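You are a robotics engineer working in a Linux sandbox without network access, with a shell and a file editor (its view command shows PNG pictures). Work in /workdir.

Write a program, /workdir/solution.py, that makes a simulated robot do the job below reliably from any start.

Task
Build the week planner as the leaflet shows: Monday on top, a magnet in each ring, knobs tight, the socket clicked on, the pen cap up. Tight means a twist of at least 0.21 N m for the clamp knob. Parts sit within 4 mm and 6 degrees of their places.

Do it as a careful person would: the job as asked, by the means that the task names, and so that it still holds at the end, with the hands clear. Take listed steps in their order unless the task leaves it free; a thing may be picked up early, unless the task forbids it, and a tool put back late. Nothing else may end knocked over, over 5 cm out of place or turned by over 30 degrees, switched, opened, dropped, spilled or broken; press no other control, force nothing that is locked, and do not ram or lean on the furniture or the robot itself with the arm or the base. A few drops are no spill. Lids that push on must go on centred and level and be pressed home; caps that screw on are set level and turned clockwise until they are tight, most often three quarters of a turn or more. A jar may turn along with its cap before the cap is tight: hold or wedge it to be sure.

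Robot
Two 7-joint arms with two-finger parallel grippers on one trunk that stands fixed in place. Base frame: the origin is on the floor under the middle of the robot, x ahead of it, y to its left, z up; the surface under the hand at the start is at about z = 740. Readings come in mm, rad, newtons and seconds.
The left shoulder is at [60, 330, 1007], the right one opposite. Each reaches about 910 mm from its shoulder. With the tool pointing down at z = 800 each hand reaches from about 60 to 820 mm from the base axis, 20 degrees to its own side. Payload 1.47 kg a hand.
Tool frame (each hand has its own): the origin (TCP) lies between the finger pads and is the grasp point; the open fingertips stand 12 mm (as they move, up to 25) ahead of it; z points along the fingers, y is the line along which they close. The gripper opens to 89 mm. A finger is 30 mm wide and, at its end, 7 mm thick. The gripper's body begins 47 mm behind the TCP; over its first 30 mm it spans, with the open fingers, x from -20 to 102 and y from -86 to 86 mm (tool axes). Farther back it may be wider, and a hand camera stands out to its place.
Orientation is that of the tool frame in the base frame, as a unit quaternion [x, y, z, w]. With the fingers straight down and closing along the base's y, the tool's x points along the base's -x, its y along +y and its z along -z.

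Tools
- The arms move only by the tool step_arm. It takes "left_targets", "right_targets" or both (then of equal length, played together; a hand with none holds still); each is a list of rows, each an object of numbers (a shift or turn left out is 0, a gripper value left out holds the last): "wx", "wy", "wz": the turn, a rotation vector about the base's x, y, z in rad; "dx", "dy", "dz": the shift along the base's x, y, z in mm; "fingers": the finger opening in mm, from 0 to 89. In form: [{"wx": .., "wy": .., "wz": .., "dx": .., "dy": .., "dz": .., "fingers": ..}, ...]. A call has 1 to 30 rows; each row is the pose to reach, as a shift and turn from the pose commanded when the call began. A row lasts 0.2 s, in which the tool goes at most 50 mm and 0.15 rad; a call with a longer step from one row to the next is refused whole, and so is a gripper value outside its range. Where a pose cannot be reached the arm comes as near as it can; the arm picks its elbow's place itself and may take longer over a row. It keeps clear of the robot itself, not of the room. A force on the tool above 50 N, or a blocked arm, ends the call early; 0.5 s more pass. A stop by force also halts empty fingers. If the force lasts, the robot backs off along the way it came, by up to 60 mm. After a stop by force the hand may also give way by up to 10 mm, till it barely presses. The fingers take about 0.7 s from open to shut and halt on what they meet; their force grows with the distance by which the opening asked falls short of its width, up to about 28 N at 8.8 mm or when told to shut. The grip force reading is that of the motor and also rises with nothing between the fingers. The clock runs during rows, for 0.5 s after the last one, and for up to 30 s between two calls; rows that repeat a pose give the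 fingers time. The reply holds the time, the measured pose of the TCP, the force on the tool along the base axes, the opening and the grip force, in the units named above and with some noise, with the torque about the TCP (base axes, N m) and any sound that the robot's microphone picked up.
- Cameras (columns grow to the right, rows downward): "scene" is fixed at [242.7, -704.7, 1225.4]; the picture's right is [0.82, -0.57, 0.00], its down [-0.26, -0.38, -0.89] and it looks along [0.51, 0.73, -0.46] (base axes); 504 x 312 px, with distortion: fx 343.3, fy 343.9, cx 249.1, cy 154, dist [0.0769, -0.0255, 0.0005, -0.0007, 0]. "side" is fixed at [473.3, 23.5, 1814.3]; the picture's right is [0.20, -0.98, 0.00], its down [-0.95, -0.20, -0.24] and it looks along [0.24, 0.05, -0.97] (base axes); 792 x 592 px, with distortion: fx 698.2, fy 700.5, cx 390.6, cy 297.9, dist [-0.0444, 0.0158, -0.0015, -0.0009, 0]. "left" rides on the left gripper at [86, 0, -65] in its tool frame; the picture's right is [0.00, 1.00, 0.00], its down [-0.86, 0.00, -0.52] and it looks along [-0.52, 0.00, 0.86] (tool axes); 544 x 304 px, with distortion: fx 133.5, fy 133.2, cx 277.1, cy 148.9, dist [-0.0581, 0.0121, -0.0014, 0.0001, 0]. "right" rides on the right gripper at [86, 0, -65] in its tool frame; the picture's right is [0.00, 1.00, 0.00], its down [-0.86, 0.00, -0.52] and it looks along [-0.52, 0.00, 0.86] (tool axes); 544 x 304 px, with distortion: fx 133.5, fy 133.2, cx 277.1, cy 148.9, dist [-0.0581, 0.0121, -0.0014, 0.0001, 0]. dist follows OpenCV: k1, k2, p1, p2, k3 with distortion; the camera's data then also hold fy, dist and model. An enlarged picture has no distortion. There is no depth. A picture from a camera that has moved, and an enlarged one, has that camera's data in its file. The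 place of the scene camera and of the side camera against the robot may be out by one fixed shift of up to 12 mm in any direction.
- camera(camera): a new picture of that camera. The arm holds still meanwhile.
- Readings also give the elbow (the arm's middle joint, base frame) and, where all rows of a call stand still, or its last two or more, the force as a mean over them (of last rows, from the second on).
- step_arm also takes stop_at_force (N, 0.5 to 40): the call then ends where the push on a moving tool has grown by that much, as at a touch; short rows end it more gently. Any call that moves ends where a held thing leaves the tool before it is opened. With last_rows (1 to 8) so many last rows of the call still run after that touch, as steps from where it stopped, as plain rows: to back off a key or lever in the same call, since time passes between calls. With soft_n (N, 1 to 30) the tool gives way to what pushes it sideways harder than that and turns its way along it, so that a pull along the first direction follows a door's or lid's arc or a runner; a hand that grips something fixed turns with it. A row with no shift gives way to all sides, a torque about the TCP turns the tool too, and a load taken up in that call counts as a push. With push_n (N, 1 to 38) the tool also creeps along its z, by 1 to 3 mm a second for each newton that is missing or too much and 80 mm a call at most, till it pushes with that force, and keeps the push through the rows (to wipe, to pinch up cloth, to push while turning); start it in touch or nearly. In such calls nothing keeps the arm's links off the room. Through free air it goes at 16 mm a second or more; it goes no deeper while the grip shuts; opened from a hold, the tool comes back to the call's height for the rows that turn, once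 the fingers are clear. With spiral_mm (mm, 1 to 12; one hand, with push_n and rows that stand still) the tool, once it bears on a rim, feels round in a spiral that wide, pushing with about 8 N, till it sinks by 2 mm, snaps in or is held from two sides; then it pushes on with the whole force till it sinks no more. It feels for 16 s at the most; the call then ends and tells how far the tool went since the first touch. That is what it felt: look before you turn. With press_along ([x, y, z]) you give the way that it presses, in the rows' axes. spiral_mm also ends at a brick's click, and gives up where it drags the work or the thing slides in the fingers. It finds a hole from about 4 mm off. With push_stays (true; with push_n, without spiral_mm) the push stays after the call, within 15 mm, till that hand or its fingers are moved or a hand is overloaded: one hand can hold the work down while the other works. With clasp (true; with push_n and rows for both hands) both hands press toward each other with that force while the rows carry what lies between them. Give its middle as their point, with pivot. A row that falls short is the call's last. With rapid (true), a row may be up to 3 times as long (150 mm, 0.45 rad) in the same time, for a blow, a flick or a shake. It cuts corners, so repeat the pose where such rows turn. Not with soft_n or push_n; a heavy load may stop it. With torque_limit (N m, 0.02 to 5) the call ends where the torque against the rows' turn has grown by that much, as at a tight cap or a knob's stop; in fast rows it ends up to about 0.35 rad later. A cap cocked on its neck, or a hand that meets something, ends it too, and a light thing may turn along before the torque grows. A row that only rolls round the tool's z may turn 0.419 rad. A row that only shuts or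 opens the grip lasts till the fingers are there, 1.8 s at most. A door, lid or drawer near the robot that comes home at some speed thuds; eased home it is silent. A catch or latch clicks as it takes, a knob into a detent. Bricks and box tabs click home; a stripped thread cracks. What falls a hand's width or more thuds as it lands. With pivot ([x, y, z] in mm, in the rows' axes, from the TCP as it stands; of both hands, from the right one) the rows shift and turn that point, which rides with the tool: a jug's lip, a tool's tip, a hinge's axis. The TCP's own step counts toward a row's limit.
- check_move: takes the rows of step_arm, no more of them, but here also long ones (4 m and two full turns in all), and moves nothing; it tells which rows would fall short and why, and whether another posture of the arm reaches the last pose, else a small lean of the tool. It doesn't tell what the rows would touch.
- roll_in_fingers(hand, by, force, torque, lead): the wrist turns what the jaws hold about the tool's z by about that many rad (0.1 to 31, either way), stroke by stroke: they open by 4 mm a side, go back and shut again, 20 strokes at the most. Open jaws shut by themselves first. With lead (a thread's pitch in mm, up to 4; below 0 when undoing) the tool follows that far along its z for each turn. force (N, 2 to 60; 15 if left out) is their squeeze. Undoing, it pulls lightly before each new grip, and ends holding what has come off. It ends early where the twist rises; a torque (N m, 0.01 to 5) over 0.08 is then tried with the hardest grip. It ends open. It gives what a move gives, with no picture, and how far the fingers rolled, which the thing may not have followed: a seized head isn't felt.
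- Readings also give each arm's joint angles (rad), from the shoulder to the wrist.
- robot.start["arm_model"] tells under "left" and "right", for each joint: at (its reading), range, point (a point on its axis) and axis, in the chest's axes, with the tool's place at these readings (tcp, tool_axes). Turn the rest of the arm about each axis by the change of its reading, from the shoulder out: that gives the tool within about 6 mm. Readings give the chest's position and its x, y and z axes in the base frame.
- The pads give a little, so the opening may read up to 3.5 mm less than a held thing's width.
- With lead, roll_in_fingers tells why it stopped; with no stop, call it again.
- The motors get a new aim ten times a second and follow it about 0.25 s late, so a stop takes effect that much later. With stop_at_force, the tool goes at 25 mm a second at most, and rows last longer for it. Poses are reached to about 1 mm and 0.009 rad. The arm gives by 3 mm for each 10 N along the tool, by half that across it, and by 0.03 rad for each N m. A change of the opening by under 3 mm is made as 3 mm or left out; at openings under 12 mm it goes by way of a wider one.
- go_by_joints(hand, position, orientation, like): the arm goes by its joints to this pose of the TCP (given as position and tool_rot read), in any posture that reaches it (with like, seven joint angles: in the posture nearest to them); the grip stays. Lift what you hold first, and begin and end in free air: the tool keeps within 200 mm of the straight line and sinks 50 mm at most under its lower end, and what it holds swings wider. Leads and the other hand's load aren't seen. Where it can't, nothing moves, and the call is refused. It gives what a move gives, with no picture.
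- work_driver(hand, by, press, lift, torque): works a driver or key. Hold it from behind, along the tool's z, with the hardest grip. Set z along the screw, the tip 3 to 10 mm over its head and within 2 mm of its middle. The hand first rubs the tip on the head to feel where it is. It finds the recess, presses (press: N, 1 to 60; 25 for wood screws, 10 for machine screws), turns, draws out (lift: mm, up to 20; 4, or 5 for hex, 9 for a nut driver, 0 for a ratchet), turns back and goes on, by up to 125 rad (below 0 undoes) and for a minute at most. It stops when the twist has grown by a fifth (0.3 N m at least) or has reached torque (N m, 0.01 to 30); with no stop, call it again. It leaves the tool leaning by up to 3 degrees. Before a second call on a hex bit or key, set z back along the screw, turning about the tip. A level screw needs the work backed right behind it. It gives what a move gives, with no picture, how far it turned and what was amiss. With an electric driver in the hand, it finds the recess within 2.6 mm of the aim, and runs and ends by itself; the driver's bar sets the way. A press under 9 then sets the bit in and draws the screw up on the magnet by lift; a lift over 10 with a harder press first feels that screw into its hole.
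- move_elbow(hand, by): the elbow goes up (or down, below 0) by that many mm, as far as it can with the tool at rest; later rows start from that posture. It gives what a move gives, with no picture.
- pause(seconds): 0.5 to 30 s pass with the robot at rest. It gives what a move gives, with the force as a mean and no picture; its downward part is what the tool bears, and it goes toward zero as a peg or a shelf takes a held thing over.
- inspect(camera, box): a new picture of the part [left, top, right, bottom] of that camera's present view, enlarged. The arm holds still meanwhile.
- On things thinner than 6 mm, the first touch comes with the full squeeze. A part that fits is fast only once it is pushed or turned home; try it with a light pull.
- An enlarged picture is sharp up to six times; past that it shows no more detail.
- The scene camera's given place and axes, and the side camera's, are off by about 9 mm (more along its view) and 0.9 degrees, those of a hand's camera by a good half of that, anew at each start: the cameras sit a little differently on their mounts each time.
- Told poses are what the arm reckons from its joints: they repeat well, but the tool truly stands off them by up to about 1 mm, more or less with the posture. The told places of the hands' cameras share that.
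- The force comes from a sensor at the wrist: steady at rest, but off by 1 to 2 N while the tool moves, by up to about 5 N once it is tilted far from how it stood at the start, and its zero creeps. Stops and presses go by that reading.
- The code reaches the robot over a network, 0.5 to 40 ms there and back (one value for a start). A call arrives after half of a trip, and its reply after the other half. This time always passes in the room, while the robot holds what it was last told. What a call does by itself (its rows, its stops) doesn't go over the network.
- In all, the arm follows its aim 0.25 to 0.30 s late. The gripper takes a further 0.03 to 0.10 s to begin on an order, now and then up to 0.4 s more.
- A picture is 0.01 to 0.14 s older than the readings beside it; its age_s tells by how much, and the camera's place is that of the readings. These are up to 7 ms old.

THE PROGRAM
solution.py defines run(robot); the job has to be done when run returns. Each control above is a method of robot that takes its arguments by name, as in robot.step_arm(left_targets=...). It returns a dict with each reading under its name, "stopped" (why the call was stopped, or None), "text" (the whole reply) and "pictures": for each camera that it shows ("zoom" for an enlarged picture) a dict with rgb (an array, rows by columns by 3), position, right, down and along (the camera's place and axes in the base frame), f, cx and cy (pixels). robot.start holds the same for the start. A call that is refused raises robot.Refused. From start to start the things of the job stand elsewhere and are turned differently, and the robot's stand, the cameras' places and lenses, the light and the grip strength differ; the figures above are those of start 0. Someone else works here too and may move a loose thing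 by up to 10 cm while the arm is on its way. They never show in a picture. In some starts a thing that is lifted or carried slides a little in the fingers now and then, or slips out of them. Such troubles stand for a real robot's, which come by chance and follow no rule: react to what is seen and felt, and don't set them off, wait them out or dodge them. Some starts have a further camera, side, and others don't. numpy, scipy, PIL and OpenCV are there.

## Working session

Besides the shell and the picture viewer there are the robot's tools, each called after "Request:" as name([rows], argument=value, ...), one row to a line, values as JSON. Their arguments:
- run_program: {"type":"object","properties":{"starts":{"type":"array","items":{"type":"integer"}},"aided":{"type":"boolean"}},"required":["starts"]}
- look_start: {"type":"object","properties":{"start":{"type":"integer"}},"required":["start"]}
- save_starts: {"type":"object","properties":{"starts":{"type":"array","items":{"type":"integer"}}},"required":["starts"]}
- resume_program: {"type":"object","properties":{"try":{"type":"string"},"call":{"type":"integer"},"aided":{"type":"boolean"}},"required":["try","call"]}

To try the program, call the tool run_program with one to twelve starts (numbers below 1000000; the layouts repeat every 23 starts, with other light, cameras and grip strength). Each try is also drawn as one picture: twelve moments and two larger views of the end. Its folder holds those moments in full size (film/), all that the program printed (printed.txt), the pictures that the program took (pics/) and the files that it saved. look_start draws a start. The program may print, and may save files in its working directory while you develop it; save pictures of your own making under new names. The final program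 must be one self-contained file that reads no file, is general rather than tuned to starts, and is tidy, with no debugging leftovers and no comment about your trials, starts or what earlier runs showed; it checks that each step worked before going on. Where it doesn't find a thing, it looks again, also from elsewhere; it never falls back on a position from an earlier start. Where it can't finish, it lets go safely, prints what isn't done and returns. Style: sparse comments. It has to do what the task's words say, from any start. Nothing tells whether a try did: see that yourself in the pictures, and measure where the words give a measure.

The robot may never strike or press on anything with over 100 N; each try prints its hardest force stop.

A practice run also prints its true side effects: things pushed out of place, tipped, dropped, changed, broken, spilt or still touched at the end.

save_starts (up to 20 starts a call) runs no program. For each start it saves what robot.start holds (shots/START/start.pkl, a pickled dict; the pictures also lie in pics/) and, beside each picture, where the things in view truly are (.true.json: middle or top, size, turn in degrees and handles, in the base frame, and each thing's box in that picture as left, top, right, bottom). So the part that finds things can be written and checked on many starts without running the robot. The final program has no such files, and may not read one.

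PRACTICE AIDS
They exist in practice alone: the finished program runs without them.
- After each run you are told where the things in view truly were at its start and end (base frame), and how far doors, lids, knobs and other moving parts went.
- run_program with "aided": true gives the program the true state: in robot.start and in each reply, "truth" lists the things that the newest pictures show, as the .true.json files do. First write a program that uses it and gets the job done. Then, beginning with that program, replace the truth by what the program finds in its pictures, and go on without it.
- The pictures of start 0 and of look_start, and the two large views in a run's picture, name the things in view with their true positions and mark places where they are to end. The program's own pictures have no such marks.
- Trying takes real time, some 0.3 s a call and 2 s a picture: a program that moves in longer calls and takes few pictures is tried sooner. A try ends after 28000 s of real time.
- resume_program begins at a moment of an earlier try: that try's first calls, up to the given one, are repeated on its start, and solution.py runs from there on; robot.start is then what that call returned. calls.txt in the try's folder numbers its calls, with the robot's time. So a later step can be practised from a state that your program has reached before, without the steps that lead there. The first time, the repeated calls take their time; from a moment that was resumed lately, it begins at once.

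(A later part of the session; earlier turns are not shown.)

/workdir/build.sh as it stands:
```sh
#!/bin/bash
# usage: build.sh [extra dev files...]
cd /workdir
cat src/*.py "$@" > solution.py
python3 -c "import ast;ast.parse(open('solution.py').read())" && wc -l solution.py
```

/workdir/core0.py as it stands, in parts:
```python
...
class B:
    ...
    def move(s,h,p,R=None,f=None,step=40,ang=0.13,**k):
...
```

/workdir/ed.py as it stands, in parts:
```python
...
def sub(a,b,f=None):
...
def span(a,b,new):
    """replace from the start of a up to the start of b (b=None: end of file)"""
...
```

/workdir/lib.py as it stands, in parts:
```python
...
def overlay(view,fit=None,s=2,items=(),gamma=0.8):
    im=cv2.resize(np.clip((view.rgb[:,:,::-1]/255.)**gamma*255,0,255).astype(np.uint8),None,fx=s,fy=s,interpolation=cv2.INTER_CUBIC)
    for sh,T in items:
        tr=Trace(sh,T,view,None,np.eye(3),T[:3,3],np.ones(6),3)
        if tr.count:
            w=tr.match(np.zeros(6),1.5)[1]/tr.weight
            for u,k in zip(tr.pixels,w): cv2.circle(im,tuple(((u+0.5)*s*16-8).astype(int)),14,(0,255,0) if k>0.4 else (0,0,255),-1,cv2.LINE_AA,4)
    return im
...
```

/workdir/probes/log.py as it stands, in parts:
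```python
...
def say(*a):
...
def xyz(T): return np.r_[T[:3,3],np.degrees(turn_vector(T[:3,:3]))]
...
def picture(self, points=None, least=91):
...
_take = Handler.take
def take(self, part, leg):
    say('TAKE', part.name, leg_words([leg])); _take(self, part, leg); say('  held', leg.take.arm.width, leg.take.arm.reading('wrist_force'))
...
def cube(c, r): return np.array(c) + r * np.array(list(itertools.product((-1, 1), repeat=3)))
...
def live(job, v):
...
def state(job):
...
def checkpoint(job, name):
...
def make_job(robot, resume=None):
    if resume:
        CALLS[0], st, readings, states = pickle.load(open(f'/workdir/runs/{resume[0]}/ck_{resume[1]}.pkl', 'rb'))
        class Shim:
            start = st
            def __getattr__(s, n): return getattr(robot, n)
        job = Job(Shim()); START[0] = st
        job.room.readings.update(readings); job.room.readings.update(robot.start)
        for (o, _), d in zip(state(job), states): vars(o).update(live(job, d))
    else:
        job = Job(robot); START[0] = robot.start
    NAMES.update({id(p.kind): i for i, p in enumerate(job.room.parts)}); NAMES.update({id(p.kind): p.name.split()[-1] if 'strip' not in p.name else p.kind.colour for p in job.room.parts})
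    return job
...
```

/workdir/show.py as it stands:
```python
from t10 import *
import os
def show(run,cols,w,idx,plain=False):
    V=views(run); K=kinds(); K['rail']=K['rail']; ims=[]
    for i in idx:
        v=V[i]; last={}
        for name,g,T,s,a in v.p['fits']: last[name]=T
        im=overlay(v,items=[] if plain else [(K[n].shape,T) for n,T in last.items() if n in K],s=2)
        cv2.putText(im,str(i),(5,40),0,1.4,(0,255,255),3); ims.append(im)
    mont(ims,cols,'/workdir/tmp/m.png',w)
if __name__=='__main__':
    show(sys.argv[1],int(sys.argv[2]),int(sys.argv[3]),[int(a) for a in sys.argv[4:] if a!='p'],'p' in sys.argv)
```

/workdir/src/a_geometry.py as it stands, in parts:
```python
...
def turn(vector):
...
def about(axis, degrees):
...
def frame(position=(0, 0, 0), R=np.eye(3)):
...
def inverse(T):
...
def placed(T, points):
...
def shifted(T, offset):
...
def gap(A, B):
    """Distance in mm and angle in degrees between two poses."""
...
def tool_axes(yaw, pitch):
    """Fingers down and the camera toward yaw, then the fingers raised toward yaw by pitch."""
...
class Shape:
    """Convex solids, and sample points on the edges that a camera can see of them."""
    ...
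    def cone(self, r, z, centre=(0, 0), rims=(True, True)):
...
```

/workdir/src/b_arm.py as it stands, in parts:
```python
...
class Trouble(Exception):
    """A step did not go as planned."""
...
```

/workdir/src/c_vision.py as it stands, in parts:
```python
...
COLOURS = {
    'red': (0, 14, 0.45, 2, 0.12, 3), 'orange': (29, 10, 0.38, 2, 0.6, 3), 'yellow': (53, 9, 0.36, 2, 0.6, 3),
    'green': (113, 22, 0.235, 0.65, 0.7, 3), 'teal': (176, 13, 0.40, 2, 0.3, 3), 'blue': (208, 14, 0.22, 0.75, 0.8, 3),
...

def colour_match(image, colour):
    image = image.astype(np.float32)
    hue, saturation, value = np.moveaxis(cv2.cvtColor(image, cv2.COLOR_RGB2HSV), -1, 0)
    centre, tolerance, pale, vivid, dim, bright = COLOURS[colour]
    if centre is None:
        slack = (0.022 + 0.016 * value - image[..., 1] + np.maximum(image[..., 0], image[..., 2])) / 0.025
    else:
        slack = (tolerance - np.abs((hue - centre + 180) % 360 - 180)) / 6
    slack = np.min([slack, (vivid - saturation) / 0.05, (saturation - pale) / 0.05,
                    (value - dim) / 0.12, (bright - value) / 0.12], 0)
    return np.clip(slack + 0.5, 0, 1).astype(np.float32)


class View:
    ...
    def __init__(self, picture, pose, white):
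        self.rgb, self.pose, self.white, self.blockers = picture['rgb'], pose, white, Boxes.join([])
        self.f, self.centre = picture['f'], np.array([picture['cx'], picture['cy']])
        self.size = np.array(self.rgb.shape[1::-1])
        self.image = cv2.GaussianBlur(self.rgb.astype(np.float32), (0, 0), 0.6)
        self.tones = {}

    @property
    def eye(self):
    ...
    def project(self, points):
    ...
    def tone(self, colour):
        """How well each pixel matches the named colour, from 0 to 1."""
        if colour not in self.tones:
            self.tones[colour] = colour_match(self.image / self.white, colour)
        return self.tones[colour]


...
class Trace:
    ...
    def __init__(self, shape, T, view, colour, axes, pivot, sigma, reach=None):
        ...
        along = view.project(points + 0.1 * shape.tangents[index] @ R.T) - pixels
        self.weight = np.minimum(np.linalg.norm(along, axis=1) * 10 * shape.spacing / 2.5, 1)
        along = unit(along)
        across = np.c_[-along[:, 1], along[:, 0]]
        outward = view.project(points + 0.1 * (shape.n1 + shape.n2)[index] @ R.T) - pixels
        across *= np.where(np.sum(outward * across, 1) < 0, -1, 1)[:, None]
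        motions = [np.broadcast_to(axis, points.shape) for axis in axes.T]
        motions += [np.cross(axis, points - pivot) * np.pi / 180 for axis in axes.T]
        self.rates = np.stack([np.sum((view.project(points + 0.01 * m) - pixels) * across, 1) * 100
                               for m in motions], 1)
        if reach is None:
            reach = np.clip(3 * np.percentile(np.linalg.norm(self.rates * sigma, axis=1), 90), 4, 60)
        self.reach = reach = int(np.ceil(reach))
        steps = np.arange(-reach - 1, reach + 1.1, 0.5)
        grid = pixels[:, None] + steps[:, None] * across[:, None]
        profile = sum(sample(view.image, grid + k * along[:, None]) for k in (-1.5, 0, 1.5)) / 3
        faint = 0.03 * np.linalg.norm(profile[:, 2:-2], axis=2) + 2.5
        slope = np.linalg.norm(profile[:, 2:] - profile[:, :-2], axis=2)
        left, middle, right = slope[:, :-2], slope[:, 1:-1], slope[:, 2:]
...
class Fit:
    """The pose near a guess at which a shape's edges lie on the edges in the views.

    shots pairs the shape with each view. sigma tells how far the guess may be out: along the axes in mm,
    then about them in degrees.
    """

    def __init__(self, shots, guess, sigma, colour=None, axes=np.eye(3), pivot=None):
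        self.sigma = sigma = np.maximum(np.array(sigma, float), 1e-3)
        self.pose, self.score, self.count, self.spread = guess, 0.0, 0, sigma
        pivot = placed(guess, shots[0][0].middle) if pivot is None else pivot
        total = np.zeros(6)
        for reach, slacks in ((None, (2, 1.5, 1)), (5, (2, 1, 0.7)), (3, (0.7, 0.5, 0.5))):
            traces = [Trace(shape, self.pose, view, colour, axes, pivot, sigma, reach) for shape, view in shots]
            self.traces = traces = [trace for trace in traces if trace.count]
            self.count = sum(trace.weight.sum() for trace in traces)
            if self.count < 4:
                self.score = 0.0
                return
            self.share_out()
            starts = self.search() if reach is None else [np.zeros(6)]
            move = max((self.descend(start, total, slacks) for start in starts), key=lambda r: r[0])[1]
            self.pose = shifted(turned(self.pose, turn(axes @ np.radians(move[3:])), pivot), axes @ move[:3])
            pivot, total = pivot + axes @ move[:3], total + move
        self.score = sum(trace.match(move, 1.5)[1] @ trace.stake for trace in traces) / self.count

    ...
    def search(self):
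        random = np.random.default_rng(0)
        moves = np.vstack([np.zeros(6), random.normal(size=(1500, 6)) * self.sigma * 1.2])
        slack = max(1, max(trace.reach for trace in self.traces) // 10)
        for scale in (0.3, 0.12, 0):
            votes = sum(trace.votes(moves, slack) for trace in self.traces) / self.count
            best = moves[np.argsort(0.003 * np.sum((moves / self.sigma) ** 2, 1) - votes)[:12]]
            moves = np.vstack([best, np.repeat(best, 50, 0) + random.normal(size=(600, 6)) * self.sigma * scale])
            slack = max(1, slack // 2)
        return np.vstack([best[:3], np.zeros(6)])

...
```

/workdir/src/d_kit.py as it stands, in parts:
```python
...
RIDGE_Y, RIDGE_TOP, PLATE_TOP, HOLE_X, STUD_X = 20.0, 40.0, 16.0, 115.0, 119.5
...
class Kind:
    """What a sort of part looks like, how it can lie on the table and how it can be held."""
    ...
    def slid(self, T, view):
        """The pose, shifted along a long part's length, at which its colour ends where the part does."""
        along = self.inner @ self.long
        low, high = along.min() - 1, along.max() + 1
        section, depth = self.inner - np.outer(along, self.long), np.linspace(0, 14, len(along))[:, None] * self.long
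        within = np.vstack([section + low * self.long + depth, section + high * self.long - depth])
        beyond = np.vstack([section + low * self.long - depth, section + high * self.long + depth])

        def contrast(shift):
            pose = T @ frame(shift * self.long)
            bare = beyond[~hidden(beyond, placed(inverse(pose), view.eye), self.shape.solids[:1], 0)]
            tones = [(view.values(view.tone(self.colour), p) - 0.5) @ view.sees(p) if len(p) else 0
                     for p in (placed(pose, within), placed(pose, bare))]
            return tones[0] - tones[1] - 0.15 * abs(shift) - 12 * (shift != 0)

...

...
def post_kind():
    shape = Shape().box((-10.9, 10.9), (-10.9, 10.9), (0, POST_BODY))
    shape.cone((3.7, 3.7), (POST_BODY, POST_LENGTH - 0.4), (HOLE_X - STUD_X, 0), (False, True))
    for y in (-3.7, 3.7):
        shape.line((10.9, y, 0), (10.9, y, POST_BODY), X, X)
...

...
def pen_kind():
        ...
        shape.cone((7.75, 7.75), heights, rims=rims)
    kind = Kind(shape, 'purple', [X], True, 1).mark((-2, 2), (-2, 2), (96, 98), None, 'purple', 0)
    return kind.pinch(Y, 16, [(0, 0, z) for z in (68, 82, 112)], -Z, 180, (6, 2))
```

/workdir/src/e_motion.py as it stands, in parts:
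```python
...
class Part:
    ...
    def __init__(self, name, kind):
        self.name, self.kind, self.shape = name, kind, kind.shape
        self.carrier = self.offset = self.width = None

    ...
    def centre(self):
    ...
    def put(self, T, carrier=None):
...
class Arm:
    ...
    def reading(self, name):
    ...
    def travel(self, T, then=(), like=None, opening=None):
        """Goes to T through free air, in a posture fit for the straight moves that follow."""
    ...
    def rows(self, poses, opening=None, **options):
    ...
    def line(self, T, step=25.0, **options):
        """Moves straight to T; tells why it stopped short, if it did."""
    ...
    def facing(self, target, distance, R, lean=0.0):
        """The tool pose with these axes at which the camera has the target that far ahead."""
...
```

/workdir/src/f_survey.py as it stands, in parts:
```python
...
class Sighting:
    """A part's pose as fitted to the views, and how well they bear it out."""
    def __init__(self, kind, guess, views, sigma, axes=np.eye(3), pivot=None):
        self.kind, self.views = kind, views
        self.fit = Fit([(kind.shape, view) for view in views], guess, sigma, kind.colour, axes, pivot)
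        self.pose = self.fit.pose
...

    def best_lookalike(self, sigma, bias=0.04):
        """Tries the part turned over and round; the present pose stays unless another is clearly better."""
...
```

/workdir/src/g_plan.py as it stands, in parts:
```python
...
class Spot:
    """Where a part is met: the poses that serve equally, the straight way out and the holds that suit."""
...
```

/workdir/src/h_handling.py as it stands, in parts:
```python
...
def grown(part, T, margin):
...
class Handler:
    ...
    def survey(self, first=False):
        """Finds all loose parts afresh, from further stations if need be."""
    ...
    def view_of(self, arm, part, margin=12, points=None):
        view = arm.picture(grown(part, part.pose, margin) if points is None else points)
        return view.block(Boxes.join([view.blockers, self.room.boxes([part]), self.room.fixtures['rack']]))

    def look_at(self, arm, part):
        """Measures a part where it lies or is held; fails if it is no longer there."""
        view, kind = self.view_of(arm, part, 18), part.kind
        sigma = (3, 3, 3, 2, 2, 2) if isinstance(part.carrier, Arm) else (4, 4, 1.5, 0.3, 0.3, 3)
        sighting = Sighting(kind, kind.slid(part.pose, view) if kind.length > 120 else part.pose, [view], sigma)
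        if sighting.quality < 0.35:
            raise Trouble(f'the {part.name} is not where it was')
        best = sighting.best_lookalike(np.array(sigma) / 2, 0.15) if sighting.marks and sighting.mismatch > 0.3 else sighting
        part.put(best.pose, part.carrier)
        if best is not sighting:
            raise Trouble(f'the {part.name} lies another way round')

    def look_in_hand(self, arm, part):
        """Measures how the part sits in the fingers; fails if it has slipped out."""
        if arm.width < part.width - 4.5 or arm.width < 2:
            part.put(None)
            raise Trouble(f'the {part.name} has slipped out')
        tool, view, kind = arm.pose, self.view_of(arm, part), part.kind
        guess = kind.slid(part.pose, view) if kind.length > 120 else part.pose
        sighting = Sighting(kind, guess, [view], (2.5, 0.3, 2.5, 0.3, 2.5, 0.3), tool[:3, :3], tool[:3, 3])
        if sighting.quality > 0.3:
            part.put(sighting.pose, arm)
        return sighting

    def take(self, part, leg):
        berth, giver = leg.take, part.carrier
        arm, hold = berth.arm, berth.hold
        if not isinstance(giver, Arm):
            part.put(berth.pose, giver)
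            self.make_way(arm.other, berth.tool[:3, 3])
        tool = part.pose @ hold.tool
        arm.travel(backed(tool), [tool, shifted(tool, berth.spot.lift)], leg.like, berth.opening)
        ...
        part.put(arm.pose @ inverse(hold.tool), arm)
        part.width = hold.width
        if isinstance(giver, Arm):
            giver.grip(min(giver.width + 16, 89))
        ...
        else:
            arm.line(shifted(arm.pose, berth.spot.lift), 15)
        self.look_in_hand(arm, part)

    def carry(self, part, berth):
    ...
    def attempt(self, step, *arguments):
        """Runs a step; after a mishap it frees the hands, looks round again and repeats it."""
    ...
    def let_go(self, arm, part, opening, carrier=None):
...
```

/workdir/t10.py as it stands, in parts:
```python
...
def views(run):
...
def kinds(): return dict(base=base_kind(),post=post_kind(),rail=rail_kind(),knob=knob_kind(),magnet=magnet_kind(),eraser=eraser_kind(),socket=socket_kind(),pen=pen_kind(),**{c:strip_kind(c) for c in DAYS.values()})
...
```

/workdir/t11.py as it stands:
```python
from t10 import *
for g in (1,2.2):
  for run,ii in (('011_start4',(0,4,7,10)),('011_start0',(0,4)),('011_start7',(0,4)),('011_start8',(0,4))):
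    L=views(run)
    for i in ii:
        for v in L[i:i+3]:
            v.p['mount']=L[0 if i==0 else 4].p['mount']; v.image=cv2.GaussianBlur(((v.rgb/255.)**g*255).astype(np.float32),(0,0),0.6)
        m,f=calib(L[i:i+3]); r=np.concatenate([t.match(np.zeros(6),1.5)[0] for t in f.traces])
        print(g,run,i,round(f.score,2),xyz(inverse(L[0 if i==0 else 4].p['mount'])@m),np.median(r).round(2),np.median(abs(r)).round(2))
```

View /workdir/tmp/m.png

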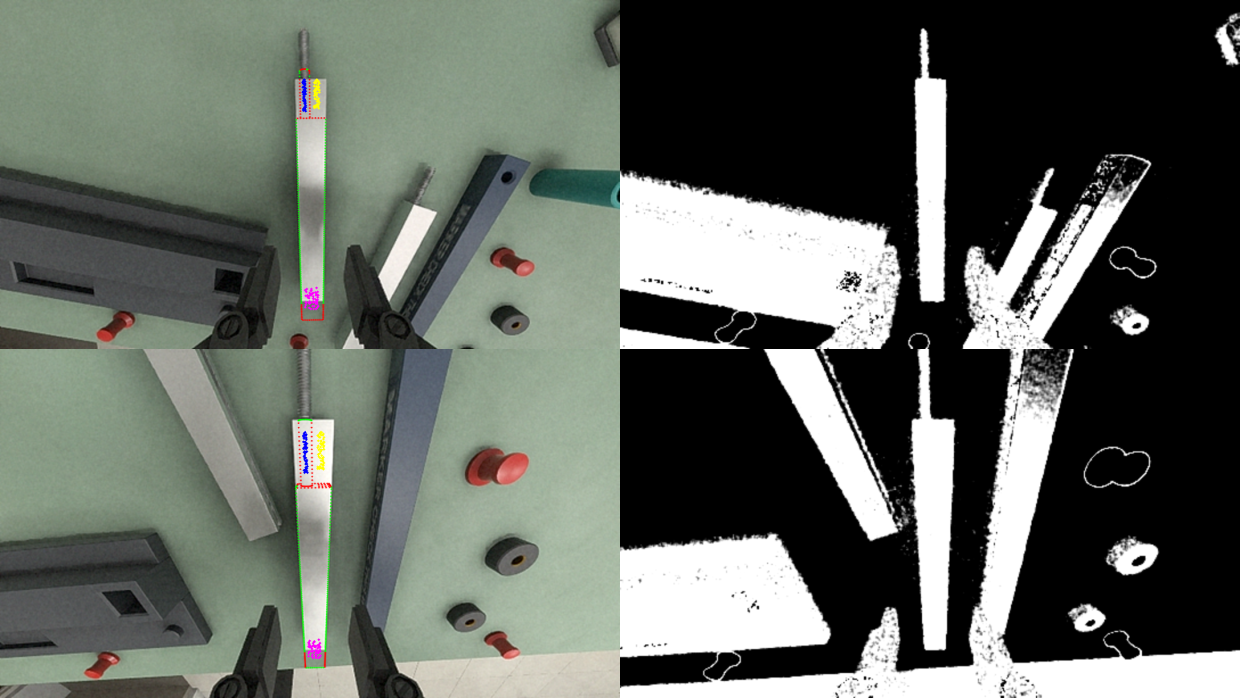

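```bash
cd /workdir && python3 - <<'EOF'
from ed import *
span("""    shape = Shape()
    for heights, rims in (((0.5, 94)""","    kind = Kind(shape, 'purple'","""    shape = Shape().cone((7.75, 7.75), (0.5, 133.3)).cone((7.75, 7.75), (94, 100))
""")
span("        along = self.inner @ self.long","        within = np.vstack","""        low, high = np.sort(self.shape.hulls[0] @ self.long)[[0, -1]]
        section = self.inner - np.outer(self.inner @ self.long, self.long)
        depth = np.outer(np.linspace(0, 14, len(section)), self.long)
""")
EOF
cat > t15.py <<'EOF'
from t10 import *
V=views(sys.argv[1]); K=kinds()
for i,v in enumerate(V):
    if v.p['fits'] and v.p['fits'][0][0]==sys.argv[2]:
        k=K[sys.argv[2]]; best=max((Sighting(k,T,[v],(2,2,1,0,0,1)) for _,_,T,_,_ in v.p['fits']),key=lambda s:s.quality)
        T=best.pose; T=min((T@f for f in k.lookalikes),key=lambda T:-T[0,2]+T[1,0])
        s=Sighting(k,k.slid(T,v),[v],(4,4,1.5,.3,.3,3)); T=s.pose
        print(i,'q %.2f mm %.2f'%(s.quality,s.mismatch),[round(float((k.slid(T@frame(d*k.long),v)[:3,3]-T[:3,3])@T[:3,:3]@k.long)) for d in (-40,-20,-6,-3,0,3,6,20,40)],['%.2f/%.2f'%(o.quality,o.mismatch) for o in (Sighting(k,T@f,[v],(2,2,.7,.1,.1,1.5)) for f in k.lookalikes[1:])])
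EOF
python3 t15.py 014_start0 post; sed -i 's/    for p in job.room.parts\[1:\]: p.put(None)\n//' probes/p13.py; ./build.sh probes/log.py probes/p13.py
```

```text
6 q 0.74 mm 0.00 [0, 0, 0, -3, 0, 3, 0, 0, 0] ['0.48/0.57', '0.72/0.34', '0.27/0.53', '0.72/0.63', '0.48/0.53', '0.51/0.33', '0.51/0.57']
13 q 0.78 mm 0.00 [0, 0, 0, -3, 0, 3, 0, 0, 0] ['0.46/0.59', '0.73/0.33', '0.28/0.54', '0.73/0.62', '0.54/0.50', '0.51/0.33', '0.52/0.58']
20 q 0.77 mm 0.00 [0, 0, 0, -1, 0, 3, 0, 0, 0] ['0.49/0.57', '0.72/0.34', '0.28/0.54', '0.73/0.62', '0.46/0.55', '0.51/0.33', '0.52/0.57']
27 q 0.87 mm 0.00 [0, 0, 0, 1, 0, 3, 0, 0, 0] ['0.58/0.57', '0.84/0.33', '0.35/0.52', '0.84/0.63', '0.58/0.53', '0.58/0.33', '0.62/0.56']
34 q 0.76 mm 0.00 [0, 0, 0, -3, 0, 3, 0, 0, 0] ['0.45/0.57', '0.71/0.34', '0.27/0.53', '0.72/0.61', '0.53/0.49', '0.51/0.33', '0.51/0.57']
1610 solution.py
```

Request:
resume_program(try="012_start0", call=104)

```text
start 0: the program ran to its end; ended at 226 s after 80 calls; force stops 4, the hardest at 81 N; side effects: planner post is still touched; picture: runs/015_start0/film.png
truly, at the start (base frame, mm): planner base middle [698.0, 77.0, 760.0], turned -81.0 degrees; grooved post middle [729.0, -130.0, 751.0], turned -76.0 degrees; grooved post middle [659.0, -221.0, 751.0], turned -94.0 degrees; head rail middle [656.0, -276.0, 750.0], turned -3.0 degrees; day strip middle [716.0, 355.0, 759.0], turned -90.0 degrees; pin magnet middle [548.0, 205.0, 751.0], turned -91.0 degrees; day strip middle [537.0, 368.0, 755.0], turned -92.0 degrees; pin magnet middle [584.0, 122.0, 751.0], turned -78.0 degrees; day strip middle [758.0, 366.0, 759.0], turned -84.0 degrees; pin magnet middle [530.0, 45.0, 751.0], turned -82.0 degrees; day strip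 middle [609.0, 347.0, 759.0], turned -74.0 degrees; pin magnet middle [587.0, 61.0, 751.0], turned -53.0 degrees; day strip middle [665.0, 370.0, 759.0], turned -90.0 degrees; pin magnet middle [557.0, -29.0, 751.0], turned -122.0 degrees; planner pen middle [825.0, 320.0, 751.0], turned -180.0 degrees; mini eraser middle [911.0, -341.0, 753.0], turned -33.0 degrees
truly, at the end (base frame, mm): planner base middle [623.0, 177.0, 780.0], turned -136.0 degrees; grooved post middle [782.0, -161.0, 751.0], turned -76.0 degrees; grooved post middle [541.0, 120.0, 904.0], turned 45.0 degrees; head rail middle [656.0, -276.0, 750.0], turned -3.0 degrees; day strip middle [716.0, 417.0, 759.0], turned -90.0 degrees; pin magnet middle [548.0, 205.0, 751.0], turned -91.0 degrees; day strip middle [522.0, 369.0, 743.0], turned -91.0 degrees; pin magnet middle [522.0, -420.0, 752.0], turned -18.0 degrees; day strip middle [758.0, 366.0, 759.0], turned -84.0 degrees; pin magnet middle [508.0, 51.0, 752.0], turned -37.0 degrees; day strip middle [604.0, 395.0, 758.0], turned -62.0 degrees; pin magnet middle [542.0, -159.0, 752.0], turned -22.0 degrees; day strip middle [667.0, 422.0, 756.0], turned -83.0 degrees; pin magnet middle [703.0, -340.0, 752.0], turned -123.0 degrees; planner pen middle [825.0, 320.0, 751.0], turned -180.0 degrees; mini eraser middle [911.0, -341.0, 753.0], turned -33.0 degrees
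crash
```

```bash
cd /workdir && cat > last.sh <<'EOF'
#!/bin/bash
# last.sh [width] : dev log of the newest run
d=$(ls -d /workdir/runs/* | tail -1); echo $d; grep -v 'identify\|\] handover\|\] relay' $d/dev.txt | cut -c1-${1:-200}
EOF
chmod +x last.sh; ./last.sh
```

```text
/workdir/runs/015_start0
[117] TAKE post right c3.5 h[  0. -22.  79.] o42 [ 700 -136  772] z[ 0.25  0.06 -0.97] x[0.9 0.2 0.3] -> [581 -29 929] z[-0.05  0.99  0.09] x[ 0.4  0.1 -0.9]
[120]   see post [6] q 0.77 n 211 mm 0.00 d [-0.16 -0.46  0.46] [-0.06  0.21 -0.06]
[122]   ~ step_arm stopped in row 8 (right hand): TOUCH
[123] TROUBLE something is in the way of the post
[138] TAKE post right c2.8 h[  0. -17.  85.] o42 [ 634 -218  768] z[-0.  0. -1.] x[ 1.  -0.1 -0. ] -> [580 -20 930] z[-0.05  0.99  0.1 ] x[ 0.4  0.1 -0.9]
[141]   see post [13] q 0.86 n 183 mm 0.00 d [ 0.04 -0.41  0.57] [ 0.03  0.19 -0.16]
[146]   see post [14] q 0.70 n 151 mm 0.00 d [1.   0.18 2.04] [ 0.17  1.49 -0.26]
[146]   held 22.0 [ 0.   0.  -1.8]
[152]   see post [15] q 0.41 n 156 mm 0.00 d [-0.23  6.33  0.17] [ 1.08 -0.05  0.56]
[152] TAKE post left c3.5 h[  0.  17. 135.] o42 [600  20 890] z[ 0.05 -0.99 -0.1 ] x[ 0.4  0.1 -0.9] -> [623 -78 879] z[ 1.  0. -0.] x[ 0. -0.  1.]
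[156]   see post [16] q 0.39 n 218 mm 0.23 d [-0.18  1.25 -2.15] [-0.18  0.02 -0.  ]
[165]   see post [17] q 0.15 n 178 mm 0.56 d [-0.7   4.62  1.03] [-0.74 -0.19 -0.42]
[165]   held 22.0 [ 1.3 -0.8 -1. ]
[172]   see post [18] q 0.13 n 124 mm 0.97 d [0.86 0.1  0.23] [-0.02 -0.67  0.01]
[172] CHECKPOINT hover 172 t 209.6 real 79
[173] err [ 0.47 -0.45 42.05 -0.11 -0.14  0.15] [ 1.2 -0.1 -0.7]
[174]    feel False [623.  -78.2 913. ] [ 0.8 -0.3 -0.7] [0.02 0.19 0.03]
[174] err [ 0.14 -0.17 33.9   0.05  0.02 -0.34]
[175]   ~ step_arm stopped in row 6 (left hand): TOUCH
[175]    feel True [622.4 -79.  913. ] [ 1.  -0.3  1.7] [0.01 0.17 0.01]
[175] err [-0.51  0.24 33.93 -0.03  0.02  0.15]
[178]   see post [19] q 0.06 n 215 mm 0.61 d [-1.03 -0.41 -0.28] [-1.   -0.42  0.24]
[179]   see base [20] q 0.46 n 376 mm 0.30 d [-0.62  0.31 -0.25] [-0.    0.   -0.05]
[179] CHECKPOINT post 179 t 217.4 real 86
[179] TAKE post right c5.8 h[  0. -22. 104.] o42 [ 777 -162  772] z[ 0.25  0.06 -0.97] x[0.9 0.2 0.3] -> [618 152 848] z[0.97 0.   0.26] x[-0.3 -0.   1. ]
[181]   ~ go_by_joints stops so far: 1, the hardest at 65 N | stopped (left hand): the force on the tool passed its limit at 65 N (the readings are from after the stop); the commanded pose is now the 
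[181] TROUBLE the left arm was stopped on its way
[182]   ~ go_by_joints stops so far: 2, the hardest at 81 N | stopped (left hand): the force on the tool passed its limit at 81 N (the readings are from after the stop); the commanded pose is now the 
[182] TROUBLE the left arm was stopped on its way
[183]   ~ go_by_joints stops so far: 3, the hardest at 81 N | stopped (left hand): the force on the tool passed its limit at 71 N (the readings are from after the stop); the commanded pose is now the 
[183] TROUBLE the left arm was stopped on its way
[184]   ~ go_by_joints stops so far: 4, the hardest at 81 N | stopped (left hand): the force on the tool passed its limit at 57 N (the readings are from after the stop); the commanded pose is now the 
[184] TROUBLE the left arm was stopped on its way
```

```bash
cd /workdir && python3 show.py 015_start0 3 520 14 15 16 17 18 19
```

```text
(no output)
```

View /workdir/tmp/m.png

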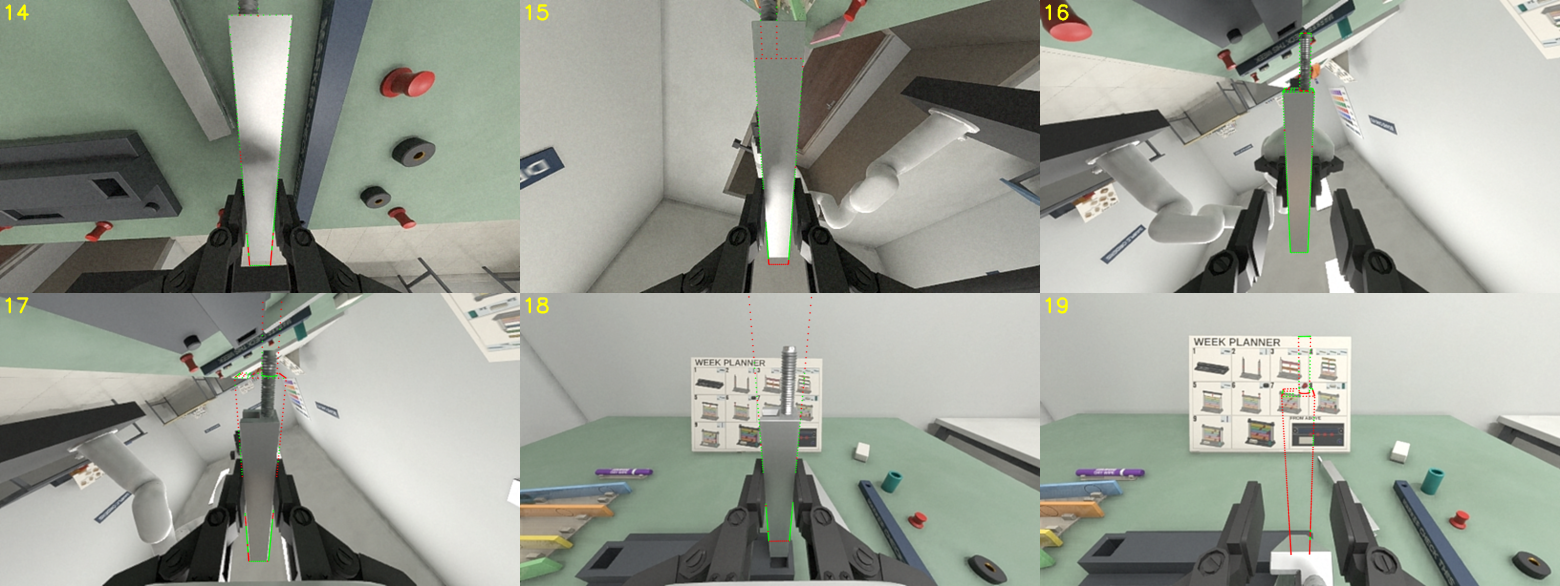

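View /workdir/runs/015_start0/film.png

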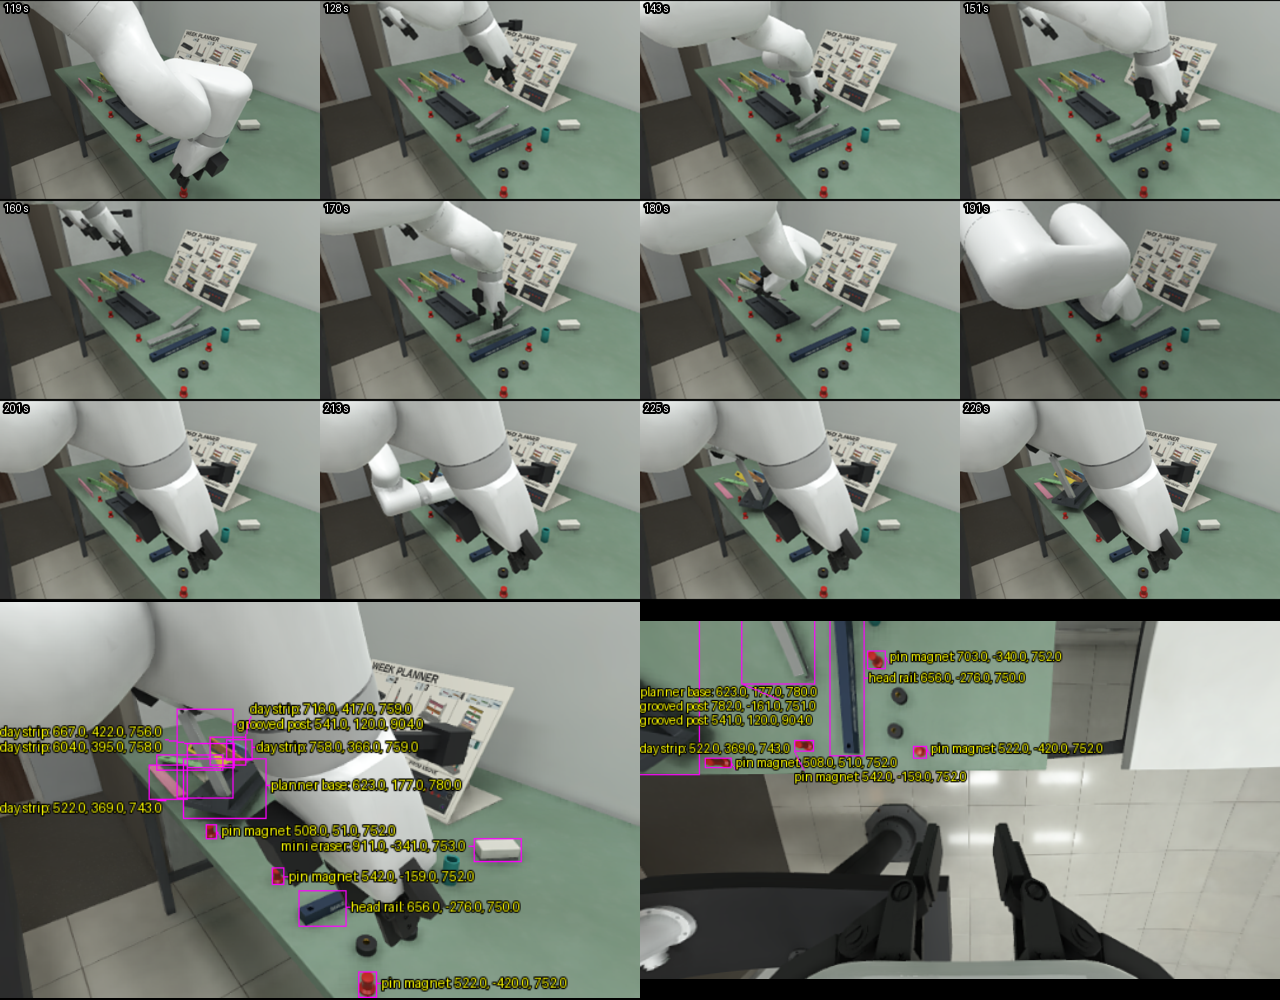

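```bash
cd /workdir && cat > probes/p14.py <<'EOF'
def st(arm, part, goal, tag=''):
    say(tag, 'err', xyz(inverse(goal) @ part.pose), 'F', arm.reading('wrist_force'), 'M', arm.reading('ft_torque'))
def main(robot):
    job = make_job(robot, ('015_start0', 172)); base = job.base
    post = [p for p in job.posts if p.carrier][0]; arm = post.carrier; eye = arm.other
    goal = base.pose @ frame((HOLE_X, RIDGE_Y, 4), about(Z, 180)); tool = goal @ inverse(post.offset)
    arm.line(shifted(tool, 40 * Z), 3); st(arm, post, goal)
    mouth = goal[:3, 3] + 36 * Z
    eye.travel(eye.facing(mouth, 170, tool_axes(90, 85)))
    eye.picture(cube(mouth, 25))
    v = job.view_of(eye, post, 5); Sighting(post.kind, post.pose, [v], (2, 2, 2, 1, 1, 1))
    v = job.view_of(eye, base, 5); Sighting(base.kind, base.pose, [v], (2, 2, 0.5, 0, 0, 1))
    for h in (36, 35, 34, 33, 32, 31, 30):
        arm.line(shifted(tool, h * Z), 1); st(arm, post, goal, h)
        if abs(arm.reading('wrist_force')[2]) > 18: break
    eye.picture(cube(mouth, 25))
    for k in range(3):
        arm.rows([arm.pose] * 8, push_n=14, press_along=[0, 0, -1], soft_n=2); st(arm, post, goal, 'push')
    eye.picture(cube(mouth, 25))
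EOF
./build.sh probes/log.py probes/p14.py
```

```text
1609 solution.py
```

Request:
resume_program(try="015_start0", call=172)

```text
start 0: the program ran to its end; ended at 211 s after 1 calls; force stops 0; side effects: planner post is still touched; picture: runs/016_start0/film.png
truly, at the start (base frame, mm): planner base middle [698.0, 77.0, 760.0], turned -81.0 degrees; grooved post middle [729.0, -130.0, 751.0], turned -76.0 degrees; grooved post middle [659.0, -221.0, 751.0], turned -94.0 degrees; head rail middle [656.0, -276.0, 750.0], turned -3.0 degrees; day strip middle [716.0, 355.0, 759.0], turned -90.0 degrees; pin magnet middle [548.0, 205.0, 751.0], turned -91.0 degrees; day strip middle [537.0, 368.0, 755.0], turned -92.0 degrees; pin magnet middle [584.0, 122.0, 751.0], turned -78.0 degrees; day strip middle [758.0, 366.0, 759.0], turned -84.0 degrees; pin magnet middle [530.0, 45.0, 751.0], turned -82.0 degrees; day strip middle [609.0, 347.0, 759.0], turned -74.0 degrees; pin magnet middle [587.0, 61.0, 751.0], turned -53.0 degrees; day strip middle [665.0, 370.0, 759.0], turned -90.0 degrees; pin magnet middle [557.0, -29.0, 751.0], turned -122.0 degrees; planner pen middle [825.0, 320.0, 751.0], turned -180.0 degrees; mini eraser middle [911.0, -341.0, 753.0], turned -33.0 degrees
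truly, at the end (base frame, mm): planner base middle [620.0, 36.0, 760.0], turned -90.0 degrees; grooved post middle [782.0, -161.0, 751.0], turned -76.0 degrees; grooved post middle [648.0, -78.0, 894.0], turned 90.0 degrees; head rail middle [656.0, -276.0, 750.0], turned -3.0 degrees; day strip middle [716.0, 355.0, 759.0], turned -90.0 degrees; pin magnet middle [548.0, 205.0, 751.0], turned -91.0 degrees; day strip middle [537.0, 368.0, 755.0], turned -92.0 degrees; pin magnet middle [522.0, -420.0, 752.0], turned -18.0 degrees; day strip middle [758.0, 366.0, 759.0], turned -84.0 degrees; pin magnet middle [530.0, 45.0, 751.0], turned -82.0 degrees; day strip middle [609.0, 347.0, 759.0], turned -74.0 degrees; pin magnet middle [542.0, -159.0, 752.0], turned -22.0 degrees; day strip middle [665.0, 370.0, 759.0], turned -90.0 degrees; pin magnet middle [703.0, -340.0, 752.0], turned -123.0 degrees; planner pen middle [825.0, 320.0, 751.0], turned -180.0 degrees; mini eraser middle [911.0, -341.0, 753.0], turned -33.0 degrees
crash
```

```bash
cd /workdir && ./last.sh 300; python3 show.py $(ls runs | tail -1) 3 520 0 1 2 3 4
```

```text
/workdir/runs/016_start0
[173]  err [ 0.54 -0.66 40.13 -0.03  0.02 -0.02] F [ 1.2 -0.1 -0.5] M [0.01 0.23 0.02]
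[173] TROUBLE the right arm has no way to [ 641. -165.  791.]
[173] CRASH Traceback (most recent call last): | File "solution.py", line 1588, in run | try: main(robot) | File "solution.py", line 1599, in main | eye.travel(eye.facing(mouth, 170, tool_axes(90, 85))) | File "solution.py", line 884, in travel | raise Trouble(f'the {self.hand} arm has no way to {T[Traceback (most recent call last):
  File "/workdir/show.py", line 12, in <module>
    show(sys.argv[1],int(sys.argv[2]),int(sys.argv[3]),[int(a) for a in sys.argv[4:] if a!='p'],'p' in sys.argv)
    ~~~~^^^^^^^^^^^^^^^^^^^^^^^^^^^^^^^^^^^^^^^^^^^^^^^^^^^^^^^^^^^^^^^^^^^^^^^^^^^^^^^^^^^^^^^^^^^^^^^^^^^^^^^^
  File "/workdir/show.py", line 6, in show
    v=V[i]; last={}
      ~^^^
IndexError: list index out of range
```

View /workdir/tmp/m.png

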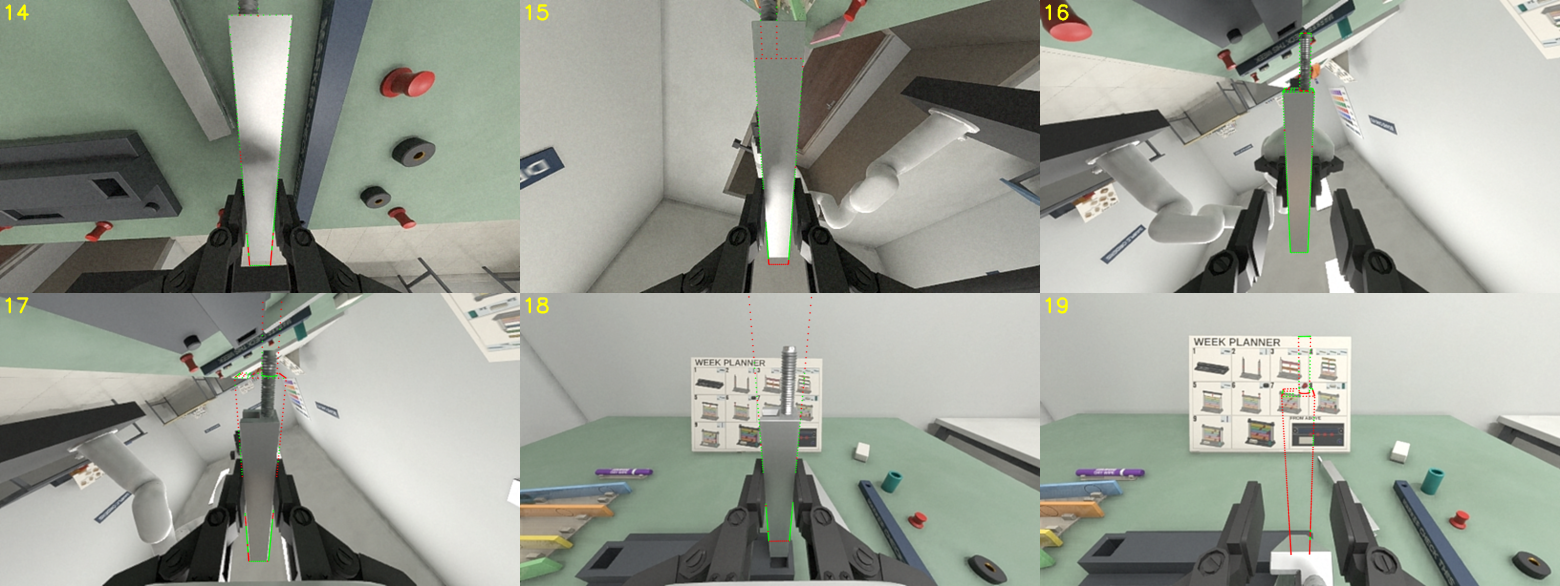

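```bash
cd /workdir && python3 - <<'EOF'
from ed import *
span("        self.rates = np.stack(","        if reach is None:","""        rates = [np.sum((view.project(points + 0.01 * m) - pixels) * across, 1) * 100 for m in motions]
        self.rates = np.stack(rates + [outline[index] * view.f / ((points - view.eye) @ view.pose[:3, 2])], 1)
""")
sub("""    then about them in degrees.
""","""    then about them in degrees. A seventh unknown lets the whole outline look a little fat or thin.
""")
sub("np.maximum(np.array(sigma, float), 1e-3)","np.maximum(np.r_[sigma, 0.2], 1e-3)")
sub("total = np.zeros(6)","total = np.zeros(7)")
sub("if reach is None else [np.zeros(6)]","if reach is None else [np.zeros(7)]")
sub("turn(axes @ np.radians(move[3:]))","turn(axes @ np.radians(move[3:6]))")
sub("pivot + axes @ move[:3], total + move","pivot + axes @ move[:3], np.r_[(total + move)[:6], 0]")
sub("np.vstack([np.zeros(6), random.normal(size=(1500, 6))","np.vstack([np.zeros(7), random.normal(size=(1500, 7))")
sub("size=(600, 6)","size=(600, 7)")
sub("np.vstack([best[:3], np.zeros(6)])","np.vstack([best[:3], np.zeros(7)])")
sub("def colour_match(image, colour):","def colour_match(image, colour, shade=1.0):")
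sub("(value - dim) / 0.12","(value - dim * shade) / 0.12")
sub("        self.tones = {}\n","        self.tones, self.shade = {}, 1.0\n")
sub("colour_match(self.image / self.white, colour)","colour_match(self.image / self.white, colour, self.shade)")
sub("'red': (0, 14, 0.45, 2, 0.12, 3)","'red': (0, 14, 0.45, 2, 0.35, 3)")
sub("""        view = arm.picture(grown(part, part.pose, margin) if points is None else points)
""","""        view = arm.picture(grown(part, part.pose, margin) if points is None else points)
        view.shade = 0.4
""")
span('''        """Measures a part where it lies or is held''',"    def take(",'''        """Measures a part where it lies or is held; fails if it is no longer there."""
        view, kind = self.view_of(arm, part, 18), part.kind
        sigma = (1.5, 1.5, 1.5, 0.5, 0.5, 0.5) if isinstance(part.carrier, Arm) else (4, 4, 1, 0.2, 0.2, 3)
        sighting = Sighting(kind, part.pose, [view], sigma).or_slid(sigma)
        if sighting.quality < 0.3:
            raise Trouble(f'the {part.name} is not where it was')
        best = sighting.best_lookalike(np.array(sigma) / 2, 0.15) if sighting.marks and sighting.mismatch > 0.3 else sighting
        part.put(best.pose, part.carrier)
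        if best is not sighting:
            raise Trouble(f'the {part.name} lies another way round')

    def look_in_hand(self, arm, part):
        """Follows how the part slides in the fingers by comparing looks; fails if it has slipped out."""
        if arm.width < part.width - 4.5 or arm.width < 2:
            part.put(None)
            raise Trouble(f'the {part.name} has slipped out')
        tool, first = arm.pose, part.looks is None
        former = part.pose if first else tool @ part.looks
        sigma = (2, 0.3, 0.7, 0.2, 0.4, 0.3) if first else (2.5, 0.2, 2.5, 0.2, 2.5, 0.2)
        sighting = Sighting(part.kind, former, [self.view_of(arm, part)], sigma, tool[:3, :3], tool[:3, 3]).or_slid(sigma)
        change = np.linalg.norm(placed(sighting.pose, part.shape.corners) - placed(former, part.shape.corners), axis=1).max()
        if first:
            part.put(shifted(former, tool[:3, 0] * (tool[:3, 0] @ (placed(sighting.pose, part.shape.middle) - part.centre))), arm)
            part.looks = inverse(tool) @ sighting.pose
        elif change > 2 and sighting.quality > 0.3:
            part.put(sighting.pose @ inverse(former) @ part.pose, arm)
            part.looks = inverse(tool) @ sighting.pose
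        return sighting

''')
sub("""        part.width = hold.width
""","""        part.width, part.looks = hold.width, None
        self.look_in_hand(arm, part)
""")
sub("""            arm.line(shifted(arm.pose, berth.spot.lift), 15)
        self.look_in_hand(arm, part)
""","""            arm.line(shifted(arm.pose, berth.spot.lift), 15)
        self.look_in_hand(arm, part)
""")
sub("self.carrier = self.offset = self.width = None","self.carrier = self.offset = self.width = self.looks = None")
sub("""        self.kind, self.views = kind, views
""","""        self.kind, self.views, self.frame = kind, views, (axes, pivot)
""")
sub("""    def best_lookalike(""",'''    def or_slid(self, sigma):
        """Tries a long part shifted along its length to where its colour ends."""
        pose = self.kind.slid(self.pose, self.views[0]) if self.kind.length > 120 else self.pose
        other = Sighting(self.kind, pose, self.views, sigma, *self.frame) if gap(pose, self.pose)[0] > 3 else self
        return other if other.quality > self.quality + 0.1 else self

    def best_lookalike(''')
EOF
sed -i 's/np.ones(6),3)/np.ones(7),3)/; s/tr.match(np.zeros(6)/tr.match(np.zeros(7)/' lib.py
python3 t11.py 2>&1 | tail -3; python3 t13.py 012_start0 011_start8
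cat > probes/p13.py <<'EOF'
def st(arm, part, goal, tag=''):
    say(tag, 'err', xyz(inverse(goal) @ part.pose), 'F', arm.reading('wrist_force'), 'M', arm.reading('ft_torque'))
def main(robot):
    job = make_job(robot, ('012_start0', 104)); base = job.base
    job.survey()
    posts = sorted(job.posts, key=lambda p: -p.centre[1])
    for post, side in zip(posts, (1, -1)):
        seat = frame((side * HOLE_X, RIDGE_Y, 4), about(Z, 90 + 90 * side))
        berth = job.attempt(job.bring, post, Spot([base.pose @ seat], 50 * Z)); arm = berth.arm
        checkpoint(job, 'hover'); goal = base.pose @ seat
        tool = goal @ inverse(post.offset)
        arm.line(shifted(tool, 40 * Z), 3); st(arm, post, goal)
        for h in (36, 34, 32, 30, 25, 20, 15, 10, 6, 4, 2, 0, -1, -2, -3, -4):
            arm.line(shifted(tool, h * Z), 1); st(arm, post, goal, h)
            if abs(arm.reading('wrist_force')[2]) > 14: break
        for k in range(2):
            arm.rows([arm.pose] * 8, push_n=14, press_along=[0, 0, -1], soft_n=2); st(arm, post, goal, 'push')
        if post.pose[2, 3] > goal[2, 3] + 10: return
        job.let_go(arm, post, berth.opening, base)
        v = job.view_of(arm, post); Sighting(post.kind, post.pose, [v], (2, 2, 2, 1, 1, 1))
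        v = job.view_of(arm, base); Sighting(base.kind, base.pose, [v], (2, 2, 0.5, 0, 0, 1))
        checkpoint(job, 'post')
EOF
python3 - <<'EOF'
s=open('/workdir/probes/log.py').read()
s=s.replace("for (o, _), d in zip(state(job), states): vars(o).update(live(job, d))","for (o, _), d in zip(state(job), states): vars(o).update(live(job, d))")
open('/workdir/probes/log.py','w').write(s)
EOF
./build.sh probes/log.py probes/p13.py
```

```text
                                           ~~~~~~~^^^^^^^^^^^^^^^^^
  File "<string>", line 468, in match
ValueError: matmul: Input operand 1 has a mismatch in its core dimension 0, with gufunc signature (n?,k),(k,m?)->(n?,m?) (size 6 is different from 7)
012_start0 9s 
011_start8 9s Wednesday strip d4.1 x[-0. -1.  0.] z[-0.  0.  1.]; pen d6.8 x[-0. -0.  1.] z[-0. -1. -0.]
1626 solution.py
```

Request:
resume_program(try="012_start0", call=104)

```text
start 0: the program ran to its end; ended at 472 s after 259 calls; force stops 0; side effects: none; picture: runs/017_start0/film.png
truly, at the start (base frame, mm): planner base middle [698.0, 77.0, 760.0], turned -81.0 degrees; grooved post middle [729.0, -130.0, 751.0], turned -76.0 degrees; grooved post middle [659.0, -221.0, 751.0], turned -94.0 degrees; head rail middle [656.0, -276.0, 750.0], turned -3.0 degrees; day strip middle [716.0, 355.0, 759.0], turned -90.0 degrees; pin magnet middle [548.0, 205.0, 751.0], turned -91.0 degrees; day strip middle [537.0, 368.0, 755.0], turned -92.0 degrees; pin magnet middle [584.0, 122.0, 751.0], turned -78.0 degrees; day strip middle [758.0, 366.0, 759.0], turned -84.0 degrees; pin magnet middle [530.0, 45.0, 751.0], turned -82.0 degrees; day strip middle [609.0, 347.0, 759.0], turned -74.0 degrees; pin magnet middle [587.0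, 61.0, 751.0], turned -53.0 degrees; day strip middle [665.0, 370.0, 759.0], turned -90.0 degrees; pin magnet middle [557.0, -29.0, 751.0], turned -122.0 degrees; planner pen middle [825.0, 320.0, 751.0], turned -180.0 degrees; mini eraser middle [911.0, -341.0, 753.0], turned -33.0 degrees
truly, at the end (base frame, mm): planner base middle [620.0, 36.0, 760.0], turned -90.0 degrees; grooved post middle [630.0, -311.0, 751.0], turned -92.0 degrees; grooved post middle [640.0, -79.0, 856.0], turned 90.0 degrees; head rail middle [656.0, -273.0, 750.0], turned -2.0 degrees; day strip middle [716.0, 355.0, 759.0], turned -90.0 degrees; pin magnet middle [548.0, 205.0, 751.0], turned -91.0 degrees; day strip middle [537.0, 368.0, 755.0], turned -92.0 degrees; pin magnet middle [522.0, -420.0, 752.0], turned -18.0 degrees; day strip middle [758.0, 366.0, 759.0], turned -84.0 degrees; pin magnet middle [530.0, 45.0, 751.0], turned -82.0 degrees; day strip middle [609.0, 347.0, 759.0], turned -74.0 degrees; pin magnet middle [542.0, -159.0, 752.0], turned -22.0 degrees; day strip middle [665.0, 370.0, 759.0], turned -90.0 degrees; pin magnet middle [703.0, -340.0, 752.0], turned -123.0 degrees; planner pen middle [825.0, 320.0, 751.0], turned -180.0 degrees; mini eraser middle [911.0, -341.0, 753.0], turned -33.0 degrees
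crash
```

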